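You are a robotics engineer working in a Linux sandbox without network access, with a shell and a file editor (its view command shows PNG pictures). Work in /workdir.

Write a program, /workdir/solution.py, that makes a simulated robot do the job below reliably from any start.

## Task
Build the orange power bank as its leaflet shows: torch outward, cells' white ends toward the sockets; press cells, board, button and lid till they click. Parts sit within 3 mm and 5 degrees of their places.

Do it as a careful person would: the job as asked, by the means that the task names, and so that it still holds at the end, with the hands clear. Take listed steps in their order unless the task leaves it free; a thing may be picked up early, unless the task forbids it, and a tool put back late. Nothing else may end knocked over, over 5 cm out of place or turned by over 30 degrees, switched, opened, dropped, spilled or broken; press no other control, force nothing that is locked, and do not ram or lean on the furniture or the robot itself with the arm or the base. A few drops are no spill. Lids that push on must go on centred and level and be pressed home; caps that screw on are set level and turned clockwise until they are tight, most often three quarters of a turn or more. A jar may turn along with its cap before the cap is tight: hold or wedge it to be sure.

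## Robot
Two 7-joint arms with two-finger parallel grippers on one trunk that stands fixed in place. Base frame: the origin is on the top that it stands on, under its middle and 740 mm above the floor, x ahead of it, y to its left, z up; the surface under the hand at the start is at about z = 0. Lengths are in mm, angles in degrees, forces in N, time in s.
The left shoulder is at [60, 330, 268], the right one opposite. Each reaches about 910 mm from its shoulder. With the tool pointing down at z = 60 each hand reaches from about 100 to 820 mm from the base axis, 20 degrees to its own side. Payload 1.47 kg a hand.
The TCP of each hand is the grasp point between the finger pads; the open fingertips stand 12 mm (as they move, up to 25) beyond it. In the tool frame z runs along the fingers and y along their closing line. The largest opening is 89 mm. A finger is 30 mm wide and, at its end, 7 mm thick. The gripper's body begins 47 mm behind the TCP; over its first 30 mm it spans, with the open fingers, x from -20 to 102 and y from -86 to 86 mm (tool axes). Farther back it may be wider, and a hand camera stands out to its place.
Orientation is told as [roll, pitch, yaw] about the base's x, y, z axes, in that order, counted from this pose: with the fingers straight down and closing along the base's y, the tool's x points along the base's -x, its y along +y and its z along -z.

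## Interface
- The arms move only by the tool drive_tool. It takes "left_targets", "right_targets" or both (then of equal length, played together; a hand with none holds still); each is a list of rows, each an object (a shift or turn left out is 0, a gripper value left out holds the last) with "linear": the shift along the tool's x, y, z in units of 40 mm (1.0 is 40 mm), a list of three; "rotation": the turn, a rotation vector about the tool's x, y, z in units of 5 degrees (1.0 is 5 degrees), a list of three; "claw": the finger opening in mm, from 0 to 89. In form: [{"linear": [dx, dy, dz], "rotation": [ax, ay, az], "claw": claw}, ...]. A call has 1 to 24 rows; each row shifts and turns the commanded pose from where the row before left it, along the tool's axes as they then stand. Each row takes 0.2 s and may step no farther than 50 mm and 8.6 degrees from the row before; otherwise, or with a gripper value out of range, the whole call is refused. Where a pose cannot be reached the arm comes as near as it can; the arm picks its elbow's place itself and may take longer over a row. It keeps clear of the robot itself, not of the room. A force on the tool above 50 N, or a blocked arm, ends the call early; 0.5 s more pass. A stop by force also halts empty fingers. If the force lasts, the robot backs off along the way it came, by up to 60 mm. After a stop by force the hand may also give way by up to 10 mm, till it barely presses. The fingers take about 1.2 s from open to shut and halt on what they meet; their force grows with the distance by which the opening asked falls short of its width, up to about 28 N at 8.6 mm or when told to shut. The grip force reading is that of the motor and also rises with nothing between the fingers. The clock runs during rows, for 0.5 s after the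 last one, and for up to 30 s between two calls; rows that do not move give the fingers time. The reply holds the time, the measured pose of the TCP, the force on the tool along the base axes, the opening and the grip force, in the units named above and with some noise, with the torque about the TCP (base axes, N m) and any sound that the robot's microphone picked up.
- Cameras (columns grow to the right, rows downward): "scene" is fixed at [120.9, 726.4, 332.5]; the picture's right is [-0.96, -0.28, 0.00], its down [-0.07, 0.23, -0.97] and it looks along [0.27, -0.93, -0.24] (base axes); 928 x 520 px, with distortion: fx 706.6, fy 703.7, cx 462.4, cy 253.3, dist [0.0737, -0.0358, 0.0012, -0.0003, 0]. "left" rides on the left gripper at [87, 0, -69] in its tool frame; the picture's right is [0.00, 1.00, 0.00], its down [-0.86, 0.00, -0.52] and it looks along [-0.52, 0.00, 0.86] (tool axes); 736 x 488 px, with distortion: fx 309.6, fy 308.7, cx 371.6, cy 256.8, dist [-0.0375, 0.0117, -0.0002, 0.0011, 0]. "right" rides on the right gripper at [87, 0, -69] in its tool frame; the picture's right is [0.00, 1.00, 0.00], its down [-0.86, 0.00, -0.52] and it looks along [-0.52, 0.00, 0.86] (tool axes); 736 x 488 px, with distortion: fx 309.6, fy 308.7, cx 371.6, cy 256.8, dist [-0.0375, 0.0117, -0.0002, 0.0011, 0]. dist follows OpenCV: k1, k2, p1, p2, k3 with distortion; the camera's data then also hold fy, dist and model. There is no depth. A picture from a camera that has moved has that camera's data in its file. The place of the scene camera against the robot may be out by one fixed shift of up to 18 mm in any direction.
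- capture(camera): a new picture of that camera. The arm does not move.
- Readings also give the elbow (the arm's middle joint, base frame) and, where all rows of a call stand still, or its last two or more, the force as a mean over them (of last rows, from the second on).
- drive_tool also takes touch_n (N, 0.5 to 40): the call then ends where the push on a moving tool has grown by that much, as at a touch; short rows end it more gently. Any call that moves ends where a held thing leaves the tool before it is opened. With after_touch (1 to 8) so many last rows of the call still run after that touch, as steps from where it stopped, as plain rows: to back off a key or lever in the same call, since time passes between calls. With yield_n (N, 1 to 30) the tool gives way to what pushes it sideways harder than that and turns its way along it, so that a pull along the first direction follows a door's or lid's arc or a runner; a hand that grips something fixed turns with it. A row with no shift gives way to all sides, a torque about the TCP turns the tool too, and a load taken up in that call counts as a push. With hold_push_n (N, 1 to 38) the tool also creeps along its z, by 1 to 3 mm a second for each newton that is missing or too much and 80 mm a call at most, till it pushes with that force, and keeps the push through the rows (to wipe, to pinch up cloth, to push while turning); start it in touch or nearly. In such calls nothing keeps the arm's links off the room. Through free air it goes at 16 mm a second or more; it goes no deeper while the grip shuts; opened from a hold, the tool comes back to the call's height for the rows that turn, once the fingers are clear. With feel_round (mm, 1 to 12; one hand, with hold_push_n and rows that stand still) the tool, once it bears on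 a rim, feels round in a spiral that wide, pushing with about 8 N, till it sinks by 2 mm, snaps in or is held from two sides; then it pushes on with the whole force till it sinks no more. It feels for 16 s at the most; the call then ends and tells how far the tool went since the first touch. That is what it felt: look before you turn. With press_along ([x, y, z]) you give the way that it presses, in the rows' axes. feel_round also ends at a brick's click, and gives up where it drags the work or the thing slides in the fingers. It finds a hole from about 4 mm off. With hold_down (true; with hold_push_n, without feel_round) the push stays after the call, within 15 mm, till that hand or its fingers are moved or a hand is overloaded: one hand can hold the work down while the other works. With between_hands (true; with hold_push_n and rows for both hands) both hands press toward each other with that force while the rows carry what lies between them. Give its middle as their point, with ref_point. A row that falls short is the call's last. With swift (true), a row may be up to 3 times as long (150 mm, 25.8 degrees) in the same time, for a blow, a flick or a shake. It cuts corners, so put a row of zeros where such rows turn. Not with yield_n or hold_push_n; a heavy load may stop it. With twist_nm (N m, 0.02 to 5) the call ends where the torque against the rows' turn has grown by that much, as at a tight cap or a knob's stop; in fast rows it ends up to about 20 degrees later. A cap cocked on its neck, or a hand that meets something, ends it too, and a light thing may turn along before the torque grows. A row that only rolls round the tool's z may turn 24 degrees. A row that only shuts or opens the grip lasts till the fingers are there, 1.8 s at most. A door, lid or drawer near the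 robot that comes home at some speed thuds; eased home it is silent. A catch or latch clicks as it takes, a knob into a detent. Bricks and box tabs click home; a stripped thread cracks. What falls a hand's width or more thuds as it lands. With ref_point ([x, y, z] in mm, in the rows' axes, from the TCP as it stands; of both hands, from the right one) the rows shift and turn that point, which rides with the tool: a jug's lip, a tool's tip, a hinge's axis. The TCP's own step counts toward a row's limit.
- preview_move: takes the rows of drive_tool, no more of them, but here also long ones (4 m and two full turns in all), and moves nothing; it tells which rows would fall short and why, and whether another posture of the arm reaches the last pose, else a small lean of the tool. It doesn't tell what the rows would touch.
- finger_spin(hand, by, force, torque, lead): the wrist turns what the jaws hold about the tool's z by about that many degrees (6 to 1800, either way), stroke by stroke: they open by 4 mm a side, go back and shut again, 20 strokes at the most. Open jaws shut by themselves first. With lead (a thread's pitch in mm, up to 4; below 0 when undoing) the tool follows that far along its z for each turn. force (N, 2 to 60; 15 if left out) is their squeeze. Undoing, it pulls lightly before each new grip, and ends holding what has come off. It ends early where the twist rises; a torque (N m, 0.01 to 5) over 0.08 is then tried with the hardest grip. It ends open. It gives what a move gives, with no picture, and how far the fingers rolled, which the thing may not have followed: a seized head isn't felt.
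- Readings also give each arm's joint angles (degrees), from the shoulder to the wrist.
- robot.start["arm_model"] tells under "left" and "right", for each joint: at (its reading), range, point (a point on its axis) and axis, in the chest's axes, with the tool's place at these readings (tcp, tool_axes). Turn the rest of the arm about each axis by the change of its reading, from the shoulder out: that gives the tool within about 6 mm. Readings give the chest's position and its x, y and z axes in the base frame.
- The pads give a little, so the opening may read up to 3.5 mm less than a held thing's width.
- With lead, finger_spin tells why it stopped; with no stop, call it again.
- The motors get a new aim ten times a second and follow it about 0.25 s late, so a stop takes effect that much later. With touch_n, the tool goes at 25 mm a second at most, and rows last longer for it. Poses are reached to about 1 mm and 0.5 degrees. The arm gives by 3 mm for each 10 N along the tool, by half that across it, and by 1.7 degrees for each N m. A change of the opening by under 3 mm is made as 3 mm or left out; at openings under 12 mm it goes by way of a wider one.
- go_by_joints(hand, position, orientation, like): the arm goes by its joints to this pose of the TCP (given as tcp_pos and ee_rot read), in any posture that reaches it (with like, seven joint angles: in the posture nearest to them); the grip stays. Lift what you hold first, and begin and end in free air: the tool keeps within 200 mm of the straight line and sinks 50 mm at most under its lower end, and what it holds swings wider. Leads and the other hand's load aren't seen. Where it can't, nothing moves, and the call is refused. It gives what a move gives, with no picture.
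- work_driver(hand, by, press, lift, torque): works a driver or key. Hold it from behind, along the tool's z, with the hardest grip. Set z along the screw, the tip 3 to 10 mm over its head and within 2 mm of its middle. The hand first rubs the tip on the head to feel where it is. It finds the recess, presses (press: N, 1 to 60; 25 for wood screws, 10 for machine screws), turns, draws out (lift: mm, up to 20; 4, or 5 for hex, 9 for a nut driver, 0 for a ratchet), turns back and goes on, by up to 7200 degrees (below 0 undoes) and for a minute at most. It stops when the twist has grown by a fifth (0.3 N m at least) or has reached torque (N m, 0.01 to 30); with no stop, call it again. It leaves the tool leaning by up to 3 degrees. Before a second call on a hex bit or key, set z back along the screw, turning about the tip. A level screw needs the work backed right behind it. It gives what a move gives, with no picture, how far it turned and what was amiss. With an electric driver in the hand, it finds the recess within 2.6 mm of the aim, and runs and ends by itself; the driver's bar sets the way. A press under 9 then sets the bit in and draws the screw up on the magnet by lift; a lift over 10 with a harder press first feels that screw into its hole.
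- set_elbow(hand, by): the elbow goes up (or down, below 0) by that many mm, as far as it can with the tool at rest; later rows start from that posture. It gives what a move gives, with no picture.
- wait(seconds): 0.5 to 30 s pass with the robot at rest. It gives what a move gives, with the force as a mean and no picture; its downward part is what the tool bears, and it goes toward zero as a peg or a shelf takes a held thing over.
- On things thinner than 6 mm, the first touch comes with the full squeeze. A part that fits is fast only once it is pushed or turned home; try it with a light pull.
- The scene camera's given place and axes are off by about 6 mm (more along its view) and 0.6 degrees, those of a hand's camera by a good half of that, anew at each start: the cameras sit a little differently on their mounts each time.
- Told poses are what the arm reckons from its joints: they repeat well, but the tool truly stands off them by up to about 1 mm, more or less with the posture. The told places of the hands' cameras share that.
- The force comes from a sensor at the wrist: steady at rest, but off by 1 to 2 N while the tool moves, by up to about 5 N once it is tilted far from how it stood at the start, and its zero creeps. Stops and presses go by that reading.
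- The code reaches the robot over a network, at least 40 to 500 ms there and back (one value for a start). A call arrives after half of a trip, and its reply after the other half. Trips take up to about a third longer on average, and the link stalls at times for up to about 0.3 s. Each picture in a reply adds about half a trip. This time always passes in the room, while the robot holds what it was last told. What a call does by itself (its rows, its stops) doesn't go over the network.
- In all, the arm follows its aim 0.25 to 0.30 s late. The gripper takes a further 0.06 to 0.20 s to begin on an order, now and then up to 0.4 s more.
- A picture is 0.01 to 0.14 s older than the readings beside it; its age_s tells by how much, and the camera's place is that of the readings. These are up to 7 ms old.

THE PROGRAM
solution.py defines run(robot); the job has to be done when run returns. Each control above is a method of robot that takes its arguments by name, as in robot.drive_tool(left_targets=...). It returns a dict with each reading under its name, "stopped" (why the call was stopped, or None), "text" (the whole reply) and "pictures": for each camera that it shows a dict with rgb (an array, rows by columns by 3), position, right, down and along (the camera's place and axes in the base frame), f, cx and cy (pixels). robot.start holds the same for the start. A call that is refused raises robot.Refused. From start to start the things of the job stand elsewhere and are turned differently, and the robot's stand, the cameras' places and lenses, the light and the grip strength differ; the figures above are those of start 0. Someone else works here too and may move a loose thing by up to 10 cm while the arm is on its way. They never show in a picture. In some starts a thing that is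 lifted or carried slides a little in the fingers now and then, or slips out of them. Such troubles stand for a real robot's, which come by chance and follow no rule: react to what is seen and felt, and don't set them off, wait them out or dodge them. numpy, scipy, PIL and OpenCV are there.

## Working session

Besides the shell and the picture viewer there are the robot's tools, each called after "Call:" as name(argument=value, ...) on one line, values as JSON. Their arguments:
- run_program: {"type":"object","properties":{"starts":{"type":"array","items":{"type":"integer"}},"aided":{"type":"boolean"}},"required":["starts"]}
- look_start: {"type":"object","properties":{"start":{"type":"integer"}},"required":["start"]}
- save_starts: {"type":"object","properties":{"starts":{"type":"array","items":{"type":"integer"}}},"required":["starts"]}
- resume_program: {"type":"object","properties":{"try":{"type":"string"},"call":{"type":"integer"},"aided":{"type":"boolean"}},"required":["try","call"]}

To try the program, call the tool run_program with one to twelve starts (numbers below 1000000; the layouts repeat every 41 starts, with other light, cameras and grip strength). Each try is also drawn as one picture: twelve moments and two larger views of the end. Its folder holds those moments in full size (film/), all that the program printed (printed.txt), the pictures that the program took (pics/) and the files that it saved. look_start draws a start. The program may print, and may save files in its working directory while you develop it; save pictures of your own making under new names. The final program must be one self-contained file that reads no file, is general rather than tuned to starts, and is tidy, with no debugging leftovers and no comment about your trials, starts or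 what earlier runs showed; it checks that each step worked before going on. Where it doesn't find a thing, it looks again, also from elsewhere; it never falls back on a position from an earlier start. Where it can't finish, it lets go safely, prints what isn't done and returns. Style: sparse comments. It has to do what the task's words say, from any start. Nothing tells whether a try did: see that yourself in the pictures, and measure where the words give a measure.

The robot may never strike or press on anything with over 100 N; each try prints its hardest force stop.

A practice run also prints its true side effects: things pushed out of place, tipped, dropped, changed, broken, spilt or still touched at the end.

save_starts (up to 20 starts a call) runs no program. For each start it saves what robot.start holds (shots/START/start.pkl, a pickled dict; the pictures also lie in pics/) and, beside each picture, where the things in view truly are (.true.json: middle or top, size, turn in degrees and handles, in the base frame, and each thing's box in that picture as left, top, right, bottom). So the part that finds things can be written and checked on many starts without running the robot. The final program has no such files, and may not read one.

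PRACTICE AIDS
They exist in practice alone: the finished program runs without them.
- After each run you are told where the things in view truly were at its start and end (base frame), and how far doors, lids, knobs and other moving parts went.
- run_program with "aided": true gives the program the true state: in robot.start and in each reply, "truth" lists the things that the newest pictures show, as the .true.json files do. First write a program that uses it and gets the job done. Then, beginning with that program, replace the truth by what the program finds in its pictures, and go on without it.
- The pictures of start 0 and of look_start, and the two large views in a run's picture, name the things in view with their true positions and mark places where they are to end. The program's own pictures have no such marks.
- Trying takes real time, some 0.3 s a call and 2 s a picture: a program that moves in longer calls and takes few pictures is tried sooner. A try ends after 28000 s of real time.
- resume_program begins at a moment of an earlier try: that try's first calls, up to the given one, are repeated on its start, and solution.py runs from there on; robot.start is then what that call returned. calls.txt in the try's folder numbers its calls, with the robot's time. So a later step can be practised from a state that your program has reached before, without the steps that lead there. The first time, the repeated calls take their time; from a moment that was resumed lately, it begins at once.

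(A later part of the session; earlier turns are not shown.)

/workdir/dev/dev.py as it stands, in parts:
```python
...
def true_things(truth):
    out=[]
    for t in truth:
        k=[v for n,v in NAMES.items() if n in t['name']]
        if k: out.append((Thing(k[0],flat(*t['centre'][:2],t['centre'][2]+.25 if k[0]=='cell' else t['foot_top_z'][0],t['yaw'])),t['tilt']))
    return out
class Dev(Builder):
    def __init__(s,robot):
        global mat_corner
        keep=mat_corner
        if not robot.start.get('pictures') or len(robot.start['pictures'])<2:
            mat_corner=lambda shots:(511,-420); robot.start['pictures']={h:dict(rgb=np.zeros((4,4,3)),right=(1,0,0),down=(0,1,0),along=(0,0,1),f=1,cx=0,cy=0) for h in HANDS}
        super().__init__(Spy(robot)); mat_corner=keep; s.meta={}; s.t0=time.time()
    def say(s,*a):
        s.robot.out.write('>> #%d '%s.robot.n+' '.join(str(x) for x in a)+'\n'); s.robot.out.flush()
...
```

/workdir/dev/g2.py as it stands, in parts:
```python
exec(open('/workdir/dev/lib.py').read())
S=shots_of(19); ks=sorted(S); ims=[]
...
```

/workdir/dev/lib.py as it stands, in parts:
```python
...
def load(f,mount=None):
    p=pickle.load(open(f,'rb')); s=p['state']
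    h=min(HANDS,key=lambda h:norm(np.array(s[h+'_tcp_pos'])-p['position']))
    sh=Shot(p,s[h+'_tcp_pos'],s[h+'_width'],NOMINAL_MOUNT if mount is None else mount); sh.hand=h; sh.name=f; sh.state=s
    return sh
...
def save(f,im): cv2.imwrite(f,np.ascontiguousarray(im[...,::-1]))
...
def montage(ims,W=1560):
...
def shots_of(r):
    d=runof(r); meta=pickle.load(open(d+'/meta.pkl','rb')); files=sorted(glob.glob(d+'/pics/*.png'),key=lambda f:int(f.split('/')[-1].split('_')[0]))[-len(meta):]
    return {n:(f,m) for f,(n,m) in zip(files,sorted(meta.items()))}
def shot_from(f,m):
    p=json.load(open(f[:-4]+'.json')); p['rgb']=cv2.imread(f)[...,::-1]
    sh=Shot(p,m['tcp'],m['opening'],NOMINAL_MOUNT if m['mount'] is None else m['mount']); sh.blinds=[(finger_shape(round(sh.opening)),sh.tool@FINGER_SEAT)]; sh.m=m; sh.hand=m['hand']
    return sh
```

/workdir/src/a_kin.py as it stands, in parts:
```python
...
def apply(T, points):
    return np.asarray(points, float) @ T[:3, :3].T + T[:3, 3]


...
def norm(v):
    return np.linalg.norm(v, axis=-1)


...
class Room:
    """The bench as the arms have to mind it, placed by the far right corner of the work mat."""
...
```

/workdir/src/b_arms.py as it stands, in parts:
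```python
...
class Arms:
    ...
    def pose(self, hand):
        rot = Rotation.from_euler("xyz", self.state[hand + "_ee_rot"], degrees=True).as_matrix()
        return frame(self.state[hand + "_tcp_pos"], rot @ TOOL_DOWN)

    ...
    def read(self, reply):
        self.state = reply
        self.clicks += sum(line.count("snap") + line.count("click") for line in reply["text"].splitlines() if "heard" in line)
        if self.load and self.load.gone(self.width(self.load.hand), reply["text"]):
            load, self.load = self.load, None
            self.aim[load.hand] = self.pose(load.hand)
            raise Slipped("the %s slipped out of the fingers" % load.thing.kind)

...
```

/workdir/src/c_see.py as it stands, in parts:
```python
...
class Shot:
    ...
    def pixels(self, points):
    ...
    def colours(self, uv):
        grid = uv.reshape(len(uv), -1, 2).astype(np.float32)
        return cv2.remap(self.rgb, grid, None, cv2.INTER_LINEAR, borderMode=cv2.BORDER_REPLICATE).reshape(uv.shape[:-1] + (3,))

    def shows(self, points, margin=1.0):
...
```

Call:
run_program(starts=[45,52,53,54,55,56,57,58,59,60], aided=true)

```text
start 45: the program ran to its end; ended at 39 s after 23 calls; force stops 0; side effects: none; picture: runs/026_start45/film.png
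truly, at the start (base frame, mm): orange bank shell middle [328.0, -119.0, 6.0], turned -89.0 degrees; grey foam pad middle [408.0, -188.0, 15.0], turned -86.0 degrees; grey foam pad middle [470.0, -184.0, 15.0], turned -86.0 degrees; green battery cell middle [334.0, 22.0, 13.0], turned 128.0 degrees; green battery cell middle [153.0, -58.0, 9.0], turned -143.0 degrees; green battery cell middle [169.0, 106.0, 9.0], turned -1.0 degrees; red power board middle [292.0, -309.0, 17.0], turned -63.0 degrees; orange bank lid middle [455.0, 23.0, 7.0], turned -93.0 degrees; white cell rest middle [333.0, 42.0, 3.0], turned -87.0 degrees; foam pad rest middle [439.0, -186.0, 7.0], turned -86.0 degrees; leaflet middle [619.0, -130.0, 133.0], turned -90.0 degrees; power board rest middle [291.0, -308.0, 7.0], turned -63.0 degrees; leaflet middle [619.0, 450.0, 133.0], turned -90.0 degrees; purple back cover middle [325.0, 450.0, 35.0], turned -90.0 degrees; clamped phone middle [329.0, 450.0, 19.0], turned -90.0 degrees
truly, at the end (base frame, mm): orange bank shell middle [328.0, -119.0, 6.0], turned -89.0 degrees; white torch plate middle [192.0, -199.0, 15.0], turned -87.0 degrees; blue contact plate middle [194.0, -237.0, 15.0], turned -87.0 degrees; black socket plate middle [196.0, -275.0, 15.0], turned -87.0 degrees; grey foam pad middle [408.0, -188.0, 15.0], turned -86.0 degrees; grey foam pad middle [470.0, -184.0, 15.0], turned -86.0 degrees; green battery cell middle [334.0, 22.0, 13.0], turned 128.0 degrees; green battery cell middle [153.0, -58.0, 9.0], turned -143.0 degrees; green battery cell middle [245.0, -129.0, 9.0], turned 59.0 degrees; green battery cell middle [169.0, 106.0, 9.0], turned -1.0 degrees; red power board middle [292.0, -309.0, 17.0],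 turned -63.0 degrees; yellow push button middle [130.0, -222.0, 7.0], turned 35.0 degrees; orange bank lid middle [455.0, 23.0, 7.0], turned -93.0 degrees; white cell rest middle [333.0, 42.0, 3.0], turned -87.0 degrees; foam pad rest middle [439.0, -186.0, 7.0], turned -86.0 degrees; purple back cover middle [325.0, 450.0, 35.0], turned -90.0 degrees
320 ('left', array([272., -97., 342.]), array([ 0.06,  0.  , -1.  ]))
120 ('left', array([ 381., -294.,  342.]), array([-0.27,  0.  , -0.96]))
520 ('left', array([273., 103., 342.]), array([ 0.06,  0.  , -1.  ]))

start 52: the program ran to its end; ended at 34 s after 22 calls; force stops 0; side effects: none; picture: runs/026_start52/film.png
truly, at the start (base frame, mm): orange bank shell middle [339.0, -119.0, 6.0], turned -96.0 degrees; white torch plate middle [203.0, -244.0, 15.0], turned -88.0 degrees; blue contact plate middle [204.0, -282.0, 15.0], turned -88.0 degrees; black socket plate middle [205.0, -319.0, 15.0], turned -88.0 degrees; grey foam pad middle [335.0, -360.0, 15.0], turned -98.0 degrees; grey foam pad middle [397.0, -369.0, 15.0], turned -98.0 degrees; green battery cell middle [232.0, -131.0, 9.0], turned -149.0 degrees; green battery cell middle [158.0, 24.0, 11.0], turned -140.0 degrees; green battery cell middle [255.0, -189.0, 9.0], turned 168.0 degrees; green battery cell middle [467.0, 86.0, 9.0], turned 86.0 degrees; red power board middle [350.0, -273.0, 17.0], turned -78.0 degrees; yellow push button middle [64.0, -243.0, 7.0], turned 11.0 degrees; orange bank lid middle [443.0, -162.0, 7.0], turned -97.0 degrees; leaflet middle [625.0, -142.0, 133.0], turned -90.0 degrees; power board rest middle [350.0, -272.0, 7.0], turned -78.0 degrees; foam pad rest middle [366.0, -365.0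, 7.0], turned -98.0 degrees
truly, at the end (base frame, mm): orange bank shell middle [339.0, -119.0, 6.0], turned -96.0 degrees; white torch plate middle [203.0, -244.0, 15.0], turned -88.0 degrees; blue contact plate middle [204.0, -282.0, 15.0], turned -88.0 degrees; black socket plate middle [205.0, -319.0, 15.0], turned -88.0 degrees; grey foam pad middle [335.0, -360.0, 15.0], turned -98.0 degrees; grey foam pad middle [397.0, -369.0, 15.0], turned -98.0 degrees; green battery cell middle [232.0, -131.0, 9.0], turned -149.0 degrees; green battery cell middle [158.0, 24.0, 11.0], turned -140.0 degrees; green battery cell middle [255.0, -189.0, 9.0], turned 168.0 degrees; red power board middle [350.0, -273.0, 17.0], turned -78.0 degrees; yellow push button middle [64.0, -243.0, 7.0], turned 11.0 degrees; orange bank lid middle [443.0, -162.0, 7.0], turned -97.0 degrees; white cell rest middle [254.0, 43.0, 3.0], turned -73.0 degrees; purple back cover middle [325.0, 450.0, 35.0], turned -90.0 degrees; leaflet middle [625.0, -142.0, 133.0], turned -90.0 degrees; clamped phone middle [329.0, 450.0, 19.0], turned -90.0 degrees
320 ('left', array([ 269., -103.,  337.]), array([ 0.06,  0.01, -1.  ]))
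120 ('left', array([ 384., -299.,  337.]), array([-0.27, -0.  , -0.96]))
520 ('left', array([270.,  97., 337.]), array([ 0.05,  0.01, -1.  ]))

start 53: the program ran to its end; ended at 40 s after 22 calls; force stops 0; side effects: none; picture: runs/026_start53/film.png
truly, at the start (base frame, mm): orange bank shell middle [254.0, -65.0, 6.0], turned 2.0 degrees; white torch plate middle [237.0, -203.0, 15.0], turned -97.0 degrees; blue contact plate middle [233.0, -241.0, 15.0], turned -97.0 degrees; black socket plate middle [228.0, -278.0, 15.0], turned -97.0 degrees; grey foam pad middle [283.0, -380.0, 15.0], turned -76.0 degrees; grey foam pad middle [344.0, -365.0, 15.0], turned -76.0 degrees; green battery cell middle [356.0, 30.0, 9.0], turned 159.0 degrees; green battery cell middle [320.0, -155.0, 9.0], turned 46.0 degrees; green battery cell middle [476.0, -101.0, 9.0], turned 113.0 degrees; red power board middle [344.0, -251.0, 17.0], turned -85.0 degrees; yellow push button middle [453.0, -265.0, 7.0], turned -56.0 degrees; orange bank lid middle [407.0, -104.0, 7.0], turned -92.0 degrees; power board rest middle [344.0, -250.0, 7.0], turned -85.0 degrees; foam pad rest middle [314.0, -372.0, 7.0], turned -76.0 degrees; leaflet middle [610.0, -120.0, 133.0], turned -90.0 degrees; grey plate rest middle [233.0, -241.0, 5.0], turned -97.0 degrees
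truly, at the end (base frame, mm): orange bank shell middle [254.0, -65.0, 6.0], turned 2.0 degrees; white torch plate middle [237.0, -203.0, 15.0], turned -97.0 degrees; blue contact plate middle [233.0, -241.0, 15.0], turned -97.0 degrees; black socket plate middle [228.0, -278.0, 15.0], turned -97.0 degrees; grey foam pad middle [283.0, -380.0, 15.0], turned -76.0 degrees; grey foam pad middle [344.0, -365.0, 15.0], turned -76.0 degrees; green battery cell middle [356.0, 30.0, 9.0], turned 159.0 degrees; green battery cell middle [320.0, -155.0, 9.0], turned 46.0 degrees; green battery cell middle [61.0, 100.0, 9.0], turned -124.0 degrees; green battery cell middle [476.0, -101.0, 9.0], turned 113.0 degrees; red power board middle [344.0, -251.0, 17.0], turned -85.0 degrees; yellow push button middle [453.0, -265.0, 7.0], turned -56.0 degrees; orange bank lid middle [407.0, -104.0, 7.0], turned -92.0 degrees; white cell rest middle [211.0, 46.0, 3.0], turned -99.0 degrees; leaflet middle [610.0, -120.0, 133.0], turned -90.0 degrees; purple back cover middle [325.0, 450.0, 35.0], turned -90.0 degrees
320 ('left', array([ 272., -103.,  336.]), array([ 0.05,  0.  , -1.  ]))
120 ('left', array([ 381., -299.,  336.]), array([-0.26, -0.  , -0.97]))
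520 ('left', array([272.,  97., 336.]), array([ 0.05,  0.  , -1.  ]))

start 54: the program ran to its end; ended at 36 s after 23 calls; force stops 0; side effects: none; picture: runs/026_start54/film.png
truly, at the start (base frame, mm): orange bank shell middle [309.0, -130.0, 6.0], turned -84.0 degrees; white torch plate middle [256.0, -257.0, 15.0], turned -89.0 degrees; blue contact plate middle [256.0, -295.0, 15.0], turned -89.0 degrees; black socket plate middle [257.0, -333.0, 15.0], turned -89.0 degrees; grey foam pad middle [413.0, -298.0, 15.0], turned -88.0 degrees; grey foam pad middle [475.0, -296.0, 15.0], turned -88.0 degrees; green battery cell middle [169.0, -139.0, 9.0], turned -113.0 degrees; green battery cell middle [165.0, -217.0, 9.0], turned -26.0 degrees; green battery cell middle [99.0, 48.0, 9.0], turned 109.0 degrees; green battery cell middle [470.0, -33.0, 9.0], turned -89.0 degrees; red power board middle [331.0, -306.0, 17.0], turned -86.0 degrees; yellow push button middle [303.0, -379.0, 7.0], turned -65.0 degrees; orange bank lid middle [402.0, -137.0, 7.0], turned -96.0 degrees; leaflet middle [619.0, -112.0, 133.0], turned -89.0 degrees; power board rest middle [331.0, -305.0, 7.0], turned -86.0 degrees; grey plate rest middle [256.0, -295.0, 5.0], turned -89.0 degrees
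truly, at the end (base frame, mm): orange bank shell middle [309.0, -130.0, 6.0], turned -84.0 degrees; white torch plate middle [256.0, -257.0, 15.0], turned -89.0 degrees; blue contact plate middle [256.0, -295.0, 15.0], turned -89.0 degrees; black socket plate middle [257.0, -333.0, 15.0], turned -89.0 degrees; grey foam pad middle [413.0, -298.0, 15.0], turned -88.0 degrees; grey foam pad middle [475.0, -296.0, 15.0], turned -88.0 degrees; green battery cell middle [169.0, -139.0, 9.0], turned -113.0 degrees; green battery cell middle [165.0, -217.0, 9.0], turned -26.0 degrees; green battery cell middle [99.0, 48.0, 9.0], turned 109.0 degrees; green battery cell middle [470.0, -33.0, 9.0], turned -89.0 degrees; red power board middle [331.0, -306.0, 17.0], turned -86.0 degrees; yellow push button middle [303.0, -379.0, 7.0], turned -65.0 degrees; orange bank lid middle [402.0, -137.0, 7.0], turned -96.0 degrees; white cell rest middle [305.0, 45.0, 3.0], turned -90.0 degrees; leaflet middle [619.0, -112.0, 133.0], turned -89.0 degrees; purple back cover middle [325.0, 450.0, 35.0], turned -90.0 degrees
320 ('left', array([272., -99., 343.]), array([ 0.06,  0.  , -1.  ]))
120 ('left', array([ 382., -297.,  343.]), array([-0.27,  0.  , -0.96]))
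520 ('left', array([272., 101., 342.]), array([ 0.06,  0.01, -1.  ]))

start 55: the program ran to its end; ended at 36 s after 22 calls; force stops 0; side effects: none; picture: runs/026_start55/film.png
truly, at the start (base frame, mm): orange bank shell middle [302.0, -113.0, 6.0], turned -81.0 degrees; white torch plate middle [275.0, -258.0, 15.0], turned -92.0 degrees; blue contact plate middle [274.0, -296.0, 15.0], turned -92.0 degrees; black socket plate middle [273.0, -333.0, 15.0], turned -92.0 degrees; grey foam pad middle [410.0, -319.0, 15.0], turned -91.0 degrees; grey foam pad middle [472.0, -320.0, 15.0], turned -91.0 degrees; green battery cell middle [121.0, 38.0, 9.0], turned -146.0 degrees; green battery cell middle [443.0, -26.0, 9.0], turned 30.0 degrees; green battery cell middle [456.0, -162.0, 9.0], turned -53.0 degrees; green battery cell middle [130.0, -151.0, 9.0], turned 63.0 degrees; red power board middle [345.0, -281.0, 17.0], turned -90.0 degrees; yellow push button middle [236.0, -187.0, 7.0], turned 153.0 degrees; orange bank lid middle [313.0, 145.0, 7.0], turned -7.0 degrees; leaflet middle [611.0, -167.0, 133.0], turned -90.0 degrees; power board rest middle [345.0, -280.0, 7.0], turned -90.0 degrees; foam pad rest middle [441.0, -319.0, 7.0], turned -91.0 degrees
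truly, at the end (base frame, mm): orange bank shell middle [302.0, -113.0, 6.0], turned -81.0 degrees; white torch plate middle [275.0, -258.0, 15.0], turned -92.0 degrees; blue contact plate middle [274.0, -296.0, 15.0], turned -92.0 degrees; black socket plate middle [273.0, -333.0, 15.0], turned -92.0 degrees; grey foam pad middle [410.0, -319.0, 15.0], turned -91.0 degrees; grey foam pad middle [472.0, -320.0, 15.0], turned -91.0 degrees; green battery cell middle [121.0, 38.0, 9.0], turned -146.0 degrees; green battery cell middle [443.0, -26.0, 9.0], turned 30.0 degrees; green battery cell middle [456.0, -162.0, 9.0], turned -53.0 degrees; green battery cell middle [130.0, -151.0, 9.0], turned 63.0 degrees; red power board middle [345.0, -281.0, 17.0], turned -90.0 degrees; yellow push button middle [236.0, -187.0, 7.0], turned 153.0 degrees; orange bank lid middle [313.0, 145.0, 7.0], turned -7.0 degrees; white cell rest middle [305.0, 45.0, 3.0], turned -90.0 degrees; purple back cover middle [325.0, 450.0, 35.0], turned -90.0 degrees; clamped phone middle [329.0, 450.0, 19.0], turned -90.0 degrees
320 ('left', array([ 271., -100.,  339.]), array([ 0.06, -0.  , -1.  ]))
120 ('left', array([ 382., -302.,  339.]), array([-0.27,  0.  , -0.96]))
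520 ('left', array([272.,  99., 339.]), array([ 0.06, -0.  , -1.  ]))

start 56: the program ran to its end; ended at 33 s after 23 calls; force stops 0; side effects: none; picture: runs/026_start56/film.png
truly, at the start (base frame, mm): orange bank shell middle [125.0, -138.0, 6.0], turned -100.0 degrees; white torch plate middle [241.0, -241.0, 15.0], turned -90.0 degrees; blue contact plate middle [241.0, -279.0, 15.0], turned -90.0 degrees; black socket plate middle [241.0, -317.0, 15.0], turned -90.0 degrees; grey foam pad middle [324.0, -378.0, 15.0], turned -107.0 degrees; grey foam pad middle [384.0, -397.0, 15.0], turned -107.0 degrees; green battery cell middle [201.0, -22.0, 9.0], turned 83.0 degrees; green battery cell middle [231.0, -166.0, 9.0], turned -116.0 degrees; green battery cell middle [303.0, 133.0, 9.0], turned -50.0 degrees; green battery cell middle [372.0, -154.0, 9.0], turned 55.0 degrees; red power board middle [428.0, -259.0, 17.0], turned -120.0 degrees; yellow push button middle [149.0, -258.0, 7.0], turned 1.0 degrees; orange bank lid middle [405.0, -41.0, 7.0], turned 5.0 degrees; foam pad rest middle [354.0, -387.0, 7.0], turned -107.0 degrees; leaflet middle [620.0, -116.0, 133.0], turned -92.0 degrees; white cell rest middle [305.0, 45.0, 3.0], turned -90.0 degrees
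truly, at the end (base frame, mm): orange bank shell middle [125.0, -138.0, 6.0], turned -100.0 degrees; white torch plate middle [241.0, -241.0, 15.0], turned -90.0 degrees; blue contact plate middle [241.0, -279.0, 15.0], turned -90.0 degrees; black socket plate middle [241.0, -317.0, 15.0], turned -90.0 degrees; grey foam pad middle [324.0, -378.0, 15.0], turned -107.0 degrees; grey foam pad middle [384.0, -397.0, 15.0], turned -107.0 degrees; green battery cell middle [201.0, -22.0, 9.0], turned 83.0 degrees; green battery cell middle [231.0, -166.0, 9.0], turned -116.0 degrees; green battery cell middle [303.0, 133.0, 9.0], turned -50.0 degrees; green battery cell middle [372.0, -154.0, 9.0], turned 55.0 degrees; red power board middle [428.0, -259.0, 17.0], turned -120.0 degrees; yellow push button middle [149.0, -258.0, 7.0], turned 1.0 degrees; orange bank lid middle [405.0, -41.0, 7.0], turned 5.0 degrees; white cell rest middle [305.0, 45.0, 3.0], turned -90.0 degrees; leaflet middle [620.0, -116.0, 133.0], turned -92.0 degrees; purple back cover middle [325.0, 450.0, 35.0], turned -90.0 degrees
320 ('left', array([ 271., -103.,  343.]), array([ 0.06,  0.  , -1.  ]))
120 ('left', array([ 383., -294.,  343.]), array([-0.26,  0.  , -0.96]))
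520 ('left', array([271.,  96., 343.]), array([ 0.06,  0.  , -1.  ]))

start 57: the program ran to its end; ended at 54 s after 33 calls; force stops 0; side effects: none; picture: runs/026_start57/film.png
truly, at the start (base frame, mm): orange bank shell middle [361.0, -339.0, 6.0], turned -100.0 degrees; white torch plate middle [147.0, -425.0, 15.0], turned -92.0 degrees; blue contact plate middle [145.0, -463.0, 15.0], turned -92.0 degrees; black socket plate middle [143.0, -501.0, 15.0], turned -92.0 degrees; grey foam pad middle [412.0, -515.0, 15.0], turned -94.0 degrees; grey foam pad middle [474.0, -519.0, 15.0], turned -94.0 degrees; green battery cell middle [271.0, -237.0, 9.0], turned -1.0 degrees; green battery cell middle [186.0, -354.0, 9.0], turned 31.0 degrees; green battery cell middle [163.0, -221.0, 9.0], turned -76.0 degrees; green battery cell middle [256.0, -60.0, 9.0], turned -26.0 degrees; red power board middle [237.0, -424.0, 17.0], turned -81.0 degrees; yellow push button middle [297.0, -549.0, 7.0], turned 133.0 degrees; orange bank lid middle [353.0, -626.0, 7.0], turned -12.0 degrees; white cell rest middle [305.0, -155.0, 3.0], turned -90.0 degrees; leaflet middle [619.0, 250.0, 133.0], turned -90.0 degrees; grey plate rest middle [145.0, -463.0, 5.0], turned -92.0 degrees
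truly, at the end (base frame, mm): orange bank shell middle [361.0, -339.0, 6.0], turned -100.0 degrees; white torch plate middle [147.0, -425.0, 15.0], turned -92.0 degrees; blue contact plate middle [145.0, -463.0, 15.0], turned -92.0 degrees; black socket plate middle [143.0, -501.0, 15.0], turned -92.0 degrees; grey foam pad middle [412.0, -515.0, 15.0], turned -94.0 degrees; grey foam pad middle [474.0, -519.0, 15.0], turned -94.0 degrees; green battery cell middle [271.0, -237.0, 9.0], turned -1.0 degrees; green battery cell middle [186.0, -354.0, 9.0], turned 31.0 degrees; green battery cell middle [163.0, -221.0, 9.0], turned -76.0 degrees; green battery cell middle [256.0, -60.0, 9.0], turned -26.0 degrees; red power board middle [237.0, -424.0, 17.0], turned -81.0 degrees; yellow push button middle [297.0, -549.0, 7.0], turned 133.0 degrees; orange bank lid middle [353.0, -626.0, 7.0], turned -12.0 degrees; white cell rest middle [305.0, -155.0, 3.0], turned -90.0 degrees; red scrap tray middle [380.0, 405.0, 10.0], turned -90.0 degrees; port board rest middle [265.0, 385.0, 7.0], turned -90.0 degrees
320 ('left', array([ 381., -295.,  344.]), array([-0.26,  0.  , -0.96]))
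120 ('right', array([ 269., -494.,  334.]), array([ 0.06, -0.  , -1.  ]))
520 ('right', array([269., -94., 334.]), array([ 0.06, -0.01, -1.  ]))

start 58: the program ran to its end; ended at 55 s after 32 calls; force stops 0; side effects: none; picture: runs/026_start58/film.png
truly, at the start (base frame, mm): orange bank shell middle [358.0, -394.0, 6.0], turned -178.0 degrees; white torch plate middle [177.0, -440.0, 15.0], turned -103.0 degrees; blue contact plate middle [169.0, -477.0, 15.0], turned -103.0 degrees; black socket plate middle [160.0, -514.0, 15.0], turned -103.0 degrees; grey foam pad middle [434.0, -552.0, 15.0], turned -77.0 degrees; grey foam pad middle [494.0, -538.0, 15.0], turned -77.0 degrees; green battery cell middle [329.0, -238.0, 9.0], turned -150.0 degrees; green battery cell middle [329.0, -38.0, 9.0], turned 103.0 degrees; green battery cell middle [432.0, -76.0, 9.0], turned 162.0 degrees; green battery cell middle [201.0, -286.0, 9.0], turned -4.0 degrees; red power board middle [318.0, -511.0, 17.0], turned -88.0 degrees; yellow push button middle [488.0, -433.0, 7.0], turned 77.0 degrees; orange bank lid middle [449.0, -229.0, 7.0], turned -79.0 degrees; grey plate rest middle [169.0, -477.0, 5.0], turned -103.0 degrees; power board rest middle [318.0, -510.0, 7.0], turned -88.0 degrees; white cell rest middle [305.0, -155.0, 3.0], turned -90.0 degrees
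truly, at the end (base frame, mm): orange bank shell middle [358.0, -394.0, 6.0], turned -178.0 degrees; white torch plate middle [177.0, -440.0, 15.0], turned -103.0 degrees; blue contact plate middle [169.0, -477.0, 15.0], turned -103.0 degrees; black socket plate middle [160.0, -514.0, 15.0], turned -103.0 degrees; grey foam pad middle [434.0, -552.0, 15.0], turned -77.0 degrees; grey foam pad middle [494.0, -538.0, 15.0], turned -77.0 degrees; green battery cell middle [329.0, -238.0, 9.0], turned -150.0 degrees; green battery cell middle [329.0, -38.0, 9.0], turned 103.0 degrees; green battery cell middle [432.0, -76.0, 9.0], turned 162.0 degrees; green battery cell middle [201.0, -286.0, 9.0], turned -4.0 degrees; red power board middle [318.0, -511.0, 17.0], turned -88.0 degrees; yellow push button middle [488.0, -433.0, 7.0], turned 77.0 degrees; orange bank lid middle [449.0, -229.0, 7.0], turned -79.0 degrees; white cell rest middle [305.0, -155.0, 3.0], turned -90.0 degrees; leaflet middle [618.0, -254.0, 133.0], turned -91.0 degrees; purple back cover middle [325.0, 250.0, 35.0], turned -90.0 degrees
320 ('left', array([ 385., -291.,  342.]), array([-0.26,  0.  , -0.97]))
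120 ('right', array([ 275., -496.,  342.]), array([ 0.05, -0.01, -1.  ]))
520 ('right', array([275., -96., 343.]), array([ 0.05, -0.01, -1.  ]))

start 59: the program ran to its end; ended at 30 s after 22 calls; force stops 0; side effects: none; picture: runs/026_start59/film.png
truly, at the start (base frame, mm): orange bank shell middle [293.0, -115.0, 6.0], turned 122.0 degrees; white torch plate middle [242.0, -271.0, 15.0], turned -97.0 degrees; blue contact plate middle [237.0, -308.0, 15.0], turned -97.0 degrees; black socket plate middle [232.0, -346.0, 15.0], turned -97.0 degrees; grey foam pad middle [320.0, -406.0, 15.0], turned -61.0 degrees; grey foam pad middle [374.0, -377.0, 15.0], turned -61.0 degrees; green battery cell middle [346.0, 171.0, 9.0], turned -156.0 degrees; green battery cell middle [99.0, -174.0, 9.0], turned 93.0 degrees; green battery cell middle [163.0, 33.0, 9.0], turned 84.0 degrees; green battery cell middle [456.0, 55.0, 9.0], turned 39.0 degrees; red power board middle [361.0, -283.0, 17.0], turned -92.0 degrees; yellow push button middle [489.0, -164.0, 7.0], turned -70.0 degrees; orange bank lid middle [414.0, -138.0, 7.0], turned -85.0 degrees; power board rest middle [361.0, -283.0, 7.0], turned -92.0 degrees; leaflet middle [619.0, -146.0, 133.0], turned -88.0 degrees; foam pad rest middle [347.0, -392.0, 7.0], turned -61.0 degrees
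truly, at the end (base frame, mm): orange bank shell middle [293.0, -115.0, 6.0], turned 122.0 degrees; white torch plate middle [242.0, -271.0, 15.0], turned -97.0 degrees; blue contact plate middle [237.0, -308.0, 15.0], turned -97.0 degrees; black socket plate middle [232.0, -346.0, 15.0], turned -97.0 degrees; grey foam pad middle [320.0, -406.0, 15.0], turned -61.0 degrees; grey foam pad middle [374.0, -377.0, 15.0], turned -61.0 degrees; green battery cell middle [346.0, 171.0, 9.0], turned -156.0 degrees; green battery cell middle [99.0, -174.0, 9.0], turned 93.0 degrees; green battery cell middle [163.0, 33.0, 9.0], turned 84.0 degrees; green battery cell middle [456.0, 55.0, 9.0], turned 39.0 degrees; red power board middle [361.0, -283.0, 17.0], turned -92.0 degrees; yellow push button middle [489.0, -164.0, 7.0], turned -70.0 degrees; orange bank lid middle [414.0, -138.0, 7.0], turned -85.0 degrees; white cell rest middle [305.0, 45.0, 3.0], turned -90.0 degrees; purple back cover middle [325.0, 450.0, 35.0], turned -90.0 degrees; leaflet middle [619.0, -146.0, 133.0], turned -88.0 degrees
320 ('left', array([ 273., -105.,  336.]), array([ 0.06, -0.  , -1.  ]))
120 ('left', array([ 378., -304.,  336.]), array([-0.26,  0.01, -0.97]))
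520 ('left', array([274.,  95., 336.]), array([ 0.05, -0.  , -1.  ]))

start 60: the program ran to its end; ended at 33 s after 23 calls; force stops 0; side effects: none; picture: runs/026_start60/film.png
truly, at the start (base frame, mm): orange bank shell middle [130.0, -109.0, 6.0], turned 95.0 degrees; white torch plate middle [263.0, -255.0, 15.0], turned -102.0 degrees; blue contact plate middle [255.0, -293.0, 15.0], turned -102.0 degrees; black socket plate middle [247.0, -330.0, 15.0], turned -102.0 degrees; grey foam pad middle [413.0, -330.0, 15.0], turned -85.0 degrees; grey foam pad middle [475.0, -325.0, 15.0], turned -85.0 degrees; green battery cell middle [355.0, 120.0, 9.0], turned -8.0 degrees; green battery cell middle [267.0, -65.0, 9.0], turned 39.0 degrees; green battery cell middle [252.0, 69.0, 13.0], turned -153.0 degrees; green battery cell middle [454.0, 83.0, 9.0], turned -121.0 degrees; red power board middle [352.0, -147.0, 17.0], turned -107.0 degrees; yellow push button middle [364.0, -54.0, 7.0], turned 130.0 degrees; orange bank lid middle [472.0, -130.0, 7.0], turned -96.0 degrees; leaflet middle [619.0, -130.0, 133.0], turned -90.0 degrees; foam pad rest middle [444.0, -328.0, 7.0], turned -85.0 degrees; power board rest middle [352.0, -146.0, 7.0], turned -107.0 degrees
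truly, at the end (base frame, mm): orange bank shell middle [130.0, -109.0, 6.0], turned 95.0 degrees; white torch plate middle [263.0, -255.0, 15.0], turned -102.0 degrees; blue contact plate middle [255.0, -293.0, 15.0], turned -102.0 degrees; black socket plate middle [247.0, -330.0, 15.0], turned -102.0 degrees; grey foam pad middle [413.0, -330.0, 15.0], turned -85.0 degrees; grey foam pad middle [475.0, -325.0, 15.0], turned -85.0 degrees; green battery cell middle [355.0, 120.0, 9.0], turned -8.0 degrees; green battery cell middle [267.0, -65.0, 9.0], turned 39.0 degrees; green battery cell middle [252.0, 69.0, 13.0], turned -153.0 degrees; green battery cell middle [454.0, 83.0, 9.0], turned -121.0 degrees; red power board middle [352.0, -147.0, 17.0], turned -107.0 degrees; yellow push button middle [364.0, -54.0, 7.0], turned 130.0 degrees; orange bank lid middle [472.0, -130.0, 7.0], turned -96.0 degrees; white cell rest middle [185.0, 59.0, 3.0], turned -90.0 degrees; power board rest middle [352.0, -146.0, 7.0], turned -107.0 degrees; leaflet middle [619.0, -130.0, 133.0], turned -90.0 degrees
320 ('left', array([ 270., -103.,  340.]), array([ 0.06,  0.  , -1.  ]))
120 ('left', array([ 383., -305.,  340.]), array([-0.27, -0.  , -0.96]))
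520 ('left', array([271.,  98., 340.]), array([ 0.06,  0.  , -1.  ]))
```

```bash
cd /workdir && cat > dev/sv.py <<'E'
exec(open('/workdir/dev/lib.py').read())
src=open('/workdir/dev/dev.py').read(); exec(src[src.index('NAMES='):src.index('class Dev')])
def shots_in(d):
    meta=pickle.load(open(d+'/meta.pkl','rb')); files=sorted(glob.glob(d+'/pics/*.png'),key=lambda f:int(f.split('/')[-1].split('_')[0]))[-len(meta):]
    return {n:(f,m) for f,(n,m) in zip(files,sorted(meta.items()))}
def surveys():
    for d in sorted(glob.glob('/workdir/runs/02[56]_*'),key=lambda d:int(d.split('start')[-1])):
        S=shots_in(d); shots=[shot_from(f,m) for f,m in S.values() if m['opening']<5]; T=[]
        for f,m in S.values():
            for t,_ in true_things(m['truth']):
                if not any(t.kind==u.kind and norm(t.pose[:2,3]-u.pose[:2,3])<12 for u in T): T.append(t)
        yield int(d.split('start')[-1]),shots,Room(S[max(S)][1]['room']),T
E
python3 - <<'E'
exec(open('/workdir/dev/sv.py').read())
ims=[]
for s,shots,room,T in surveys():
    if s in (1,54,57): ims+=[cv2.resize(sh.rgb.astype('u1'),None,fx=.7,fy=.7,interpolation=cv2.INTER_AREA) for sh in shots]
    sh=shots[0]; o=[]
    def col(kind,p):
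        t=[t for t in T if t.kind==kind]
        if not t: return None
        P=apply(t[0].pose,[p]); c=[s_.colours(s_.pixels(P)[None])[0,0] for s_ in shots if s_.shows(P)[0]]
        return np.round(np.mean(c,0)).astype(int) if c else None
    P=np.stack(np.meshgrid(np.arange(130,190,5),room.mat_right+np.arange(200,500,5),[0]),-1).reshape(-1,3); c=sh.colours(sh.pixels(P)[None])[0]
    print(s,'table',np.median(c,0),'pad',col('pad',(0,0,3)),'padrest',col('pad rest',(0,0,3)),'cellrest',col('cell rest',(0,60,4)),'platerest',col('plate rest',(19,0,4)),'lid',col('lid',(-80,0,15)),'cellw',col('cell',(27,0,8)),len(T))
save('pics/t.png',montage(ims))
E
```

```text
0 table [129.8  124.57 116.02] pad [95 89 83] padrest [127 118 103] cellrest [217 204 181] platerest [78 75 71] lid [220 116  49] cellw [237 223 200] 17
1 table [111.41 117.63 118.68] pad [78 82 82] padrest [119 122 114] cellrest [171 175 167] platerest [62 66 67] lid [171  95  34] cellw [161 164 154] 17
2 table [126.83 132.3  136.44] pad [88 94 96] padrest [117 121 116] cellrest [203 210 204] platerest [68 74 78] lid [199 114  51] cellw [211 218 211] 17
3 table [ 99.99 102.97 109.71] pad [79 78 75] padrest [119 114 101] cellrest [199 190 170] platerest [78 76 73] lid [188 100  41] cellw [220 213 191] 17
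5 table [101.22 104.45 100.68] pad [75 77 75] padrest [105 102  94] cellrest [196 193 181] platerest [55 62 74] lid [176  93  30] cellw [182 180 166] 17
6 table [99.87 98.16 95.63] pad [89 90 88] padrest [126 125 113] cellrest [193 190 177] platerest [59 61 64] lid [195 105  38] cellw [210 208 194] 17
7 table [104.52 105.47 102.52] pad [79 83 82] padrest [108 110 101] cellrest [205 211 198] platerest [72 78 76] lid [179 102  44] cellw [181 185 171] 17
8 table [123.93 119.54 113.93] pad [80 76 71] padrest [110 103  90] cellrest [170 158 141] platerest [69 66 63] lid [174  86  29] cellw [195 182 163] 17
9 table [110.26 110.93 116.4 ] pad [84 84 81] padrest [113 112 101] cellrest [191 190 174] platerest [50 59 76] lid [189 105  45] cellw [166 165 150] 17
10 table [109.72 111.42 109.77] pad [73 74 74] padrest [103 101  93] cellrest [177 174 163] platerest [53 61 82] lid [166  90  38] cellw [192 187 175] 17
45 table [107.12 106.15 103.95] pad [91 89 88] padrest [129 122 112] cellrest [199 190 176] platerest [51 58 72] lid None cellw [211 201 188] 17
52 table [110.43 114.85 115.29] pad [80 82 82] padrest [106 105 100] cellrest [197 199 189] platerest [50 61 80] lid [195 111  50] cellw [184 184 173] 17
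53 table [123.72 123.41 122.84] pad [86 85 84] padrest [113 110 102] cellrest [203 196 184] platerest [57 64 76] lid [214 120  59] cellw [216 210 199] 17
54 table [ 98.55 104.71 106.26] pad [81 86 87] padrest [124 126 121] cellrest [189 193 187] platerest [59 62 64] lid [185 106  49] cellw [178 184 176] 17
55 table [110.66 104.09  94.71] pad [82 75 67] padrest [113 101  86] cellrest [193 176 152] platerest [63 59 52] lid [193 105  54] cellw [171 155 133] 17
56 table [96.08 96.36 97.73] pad [78 80 79] padrest [104 103  98] cellrest [198 196 188] platerest [46 56 81] lid [181 104  57] cellw [185 183 175] 17
57 table [79.39 93.59 79.34] pad [98 96 93] padrest [129 128 122] cellrest [198 197 192] platerest [55 61 73] lid [163  85  29] cellw [201 202 199] 18
58 table [90.84 98.37 99.01] pad [81 86 88] padrest [110 115 109] cellrest [168 171 163] platerest [46 56 72] lid [176 102  45] cellw [179 182 173] 17
59 table [121.36 122.67 118.02] pad [78 79 75] padrest [121 118 106] cellrest [213 207 190] platerest [71 72 72] lid [199 109  47] cellw [225 220 201] 17
60 table [112.06 113.01 113.71] pad [83 87 88] padrest [118 121 113] cellrest [49 83 61] platerest [54 62 73] lid [204 119  49] cellw [182 188 180] 17
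```

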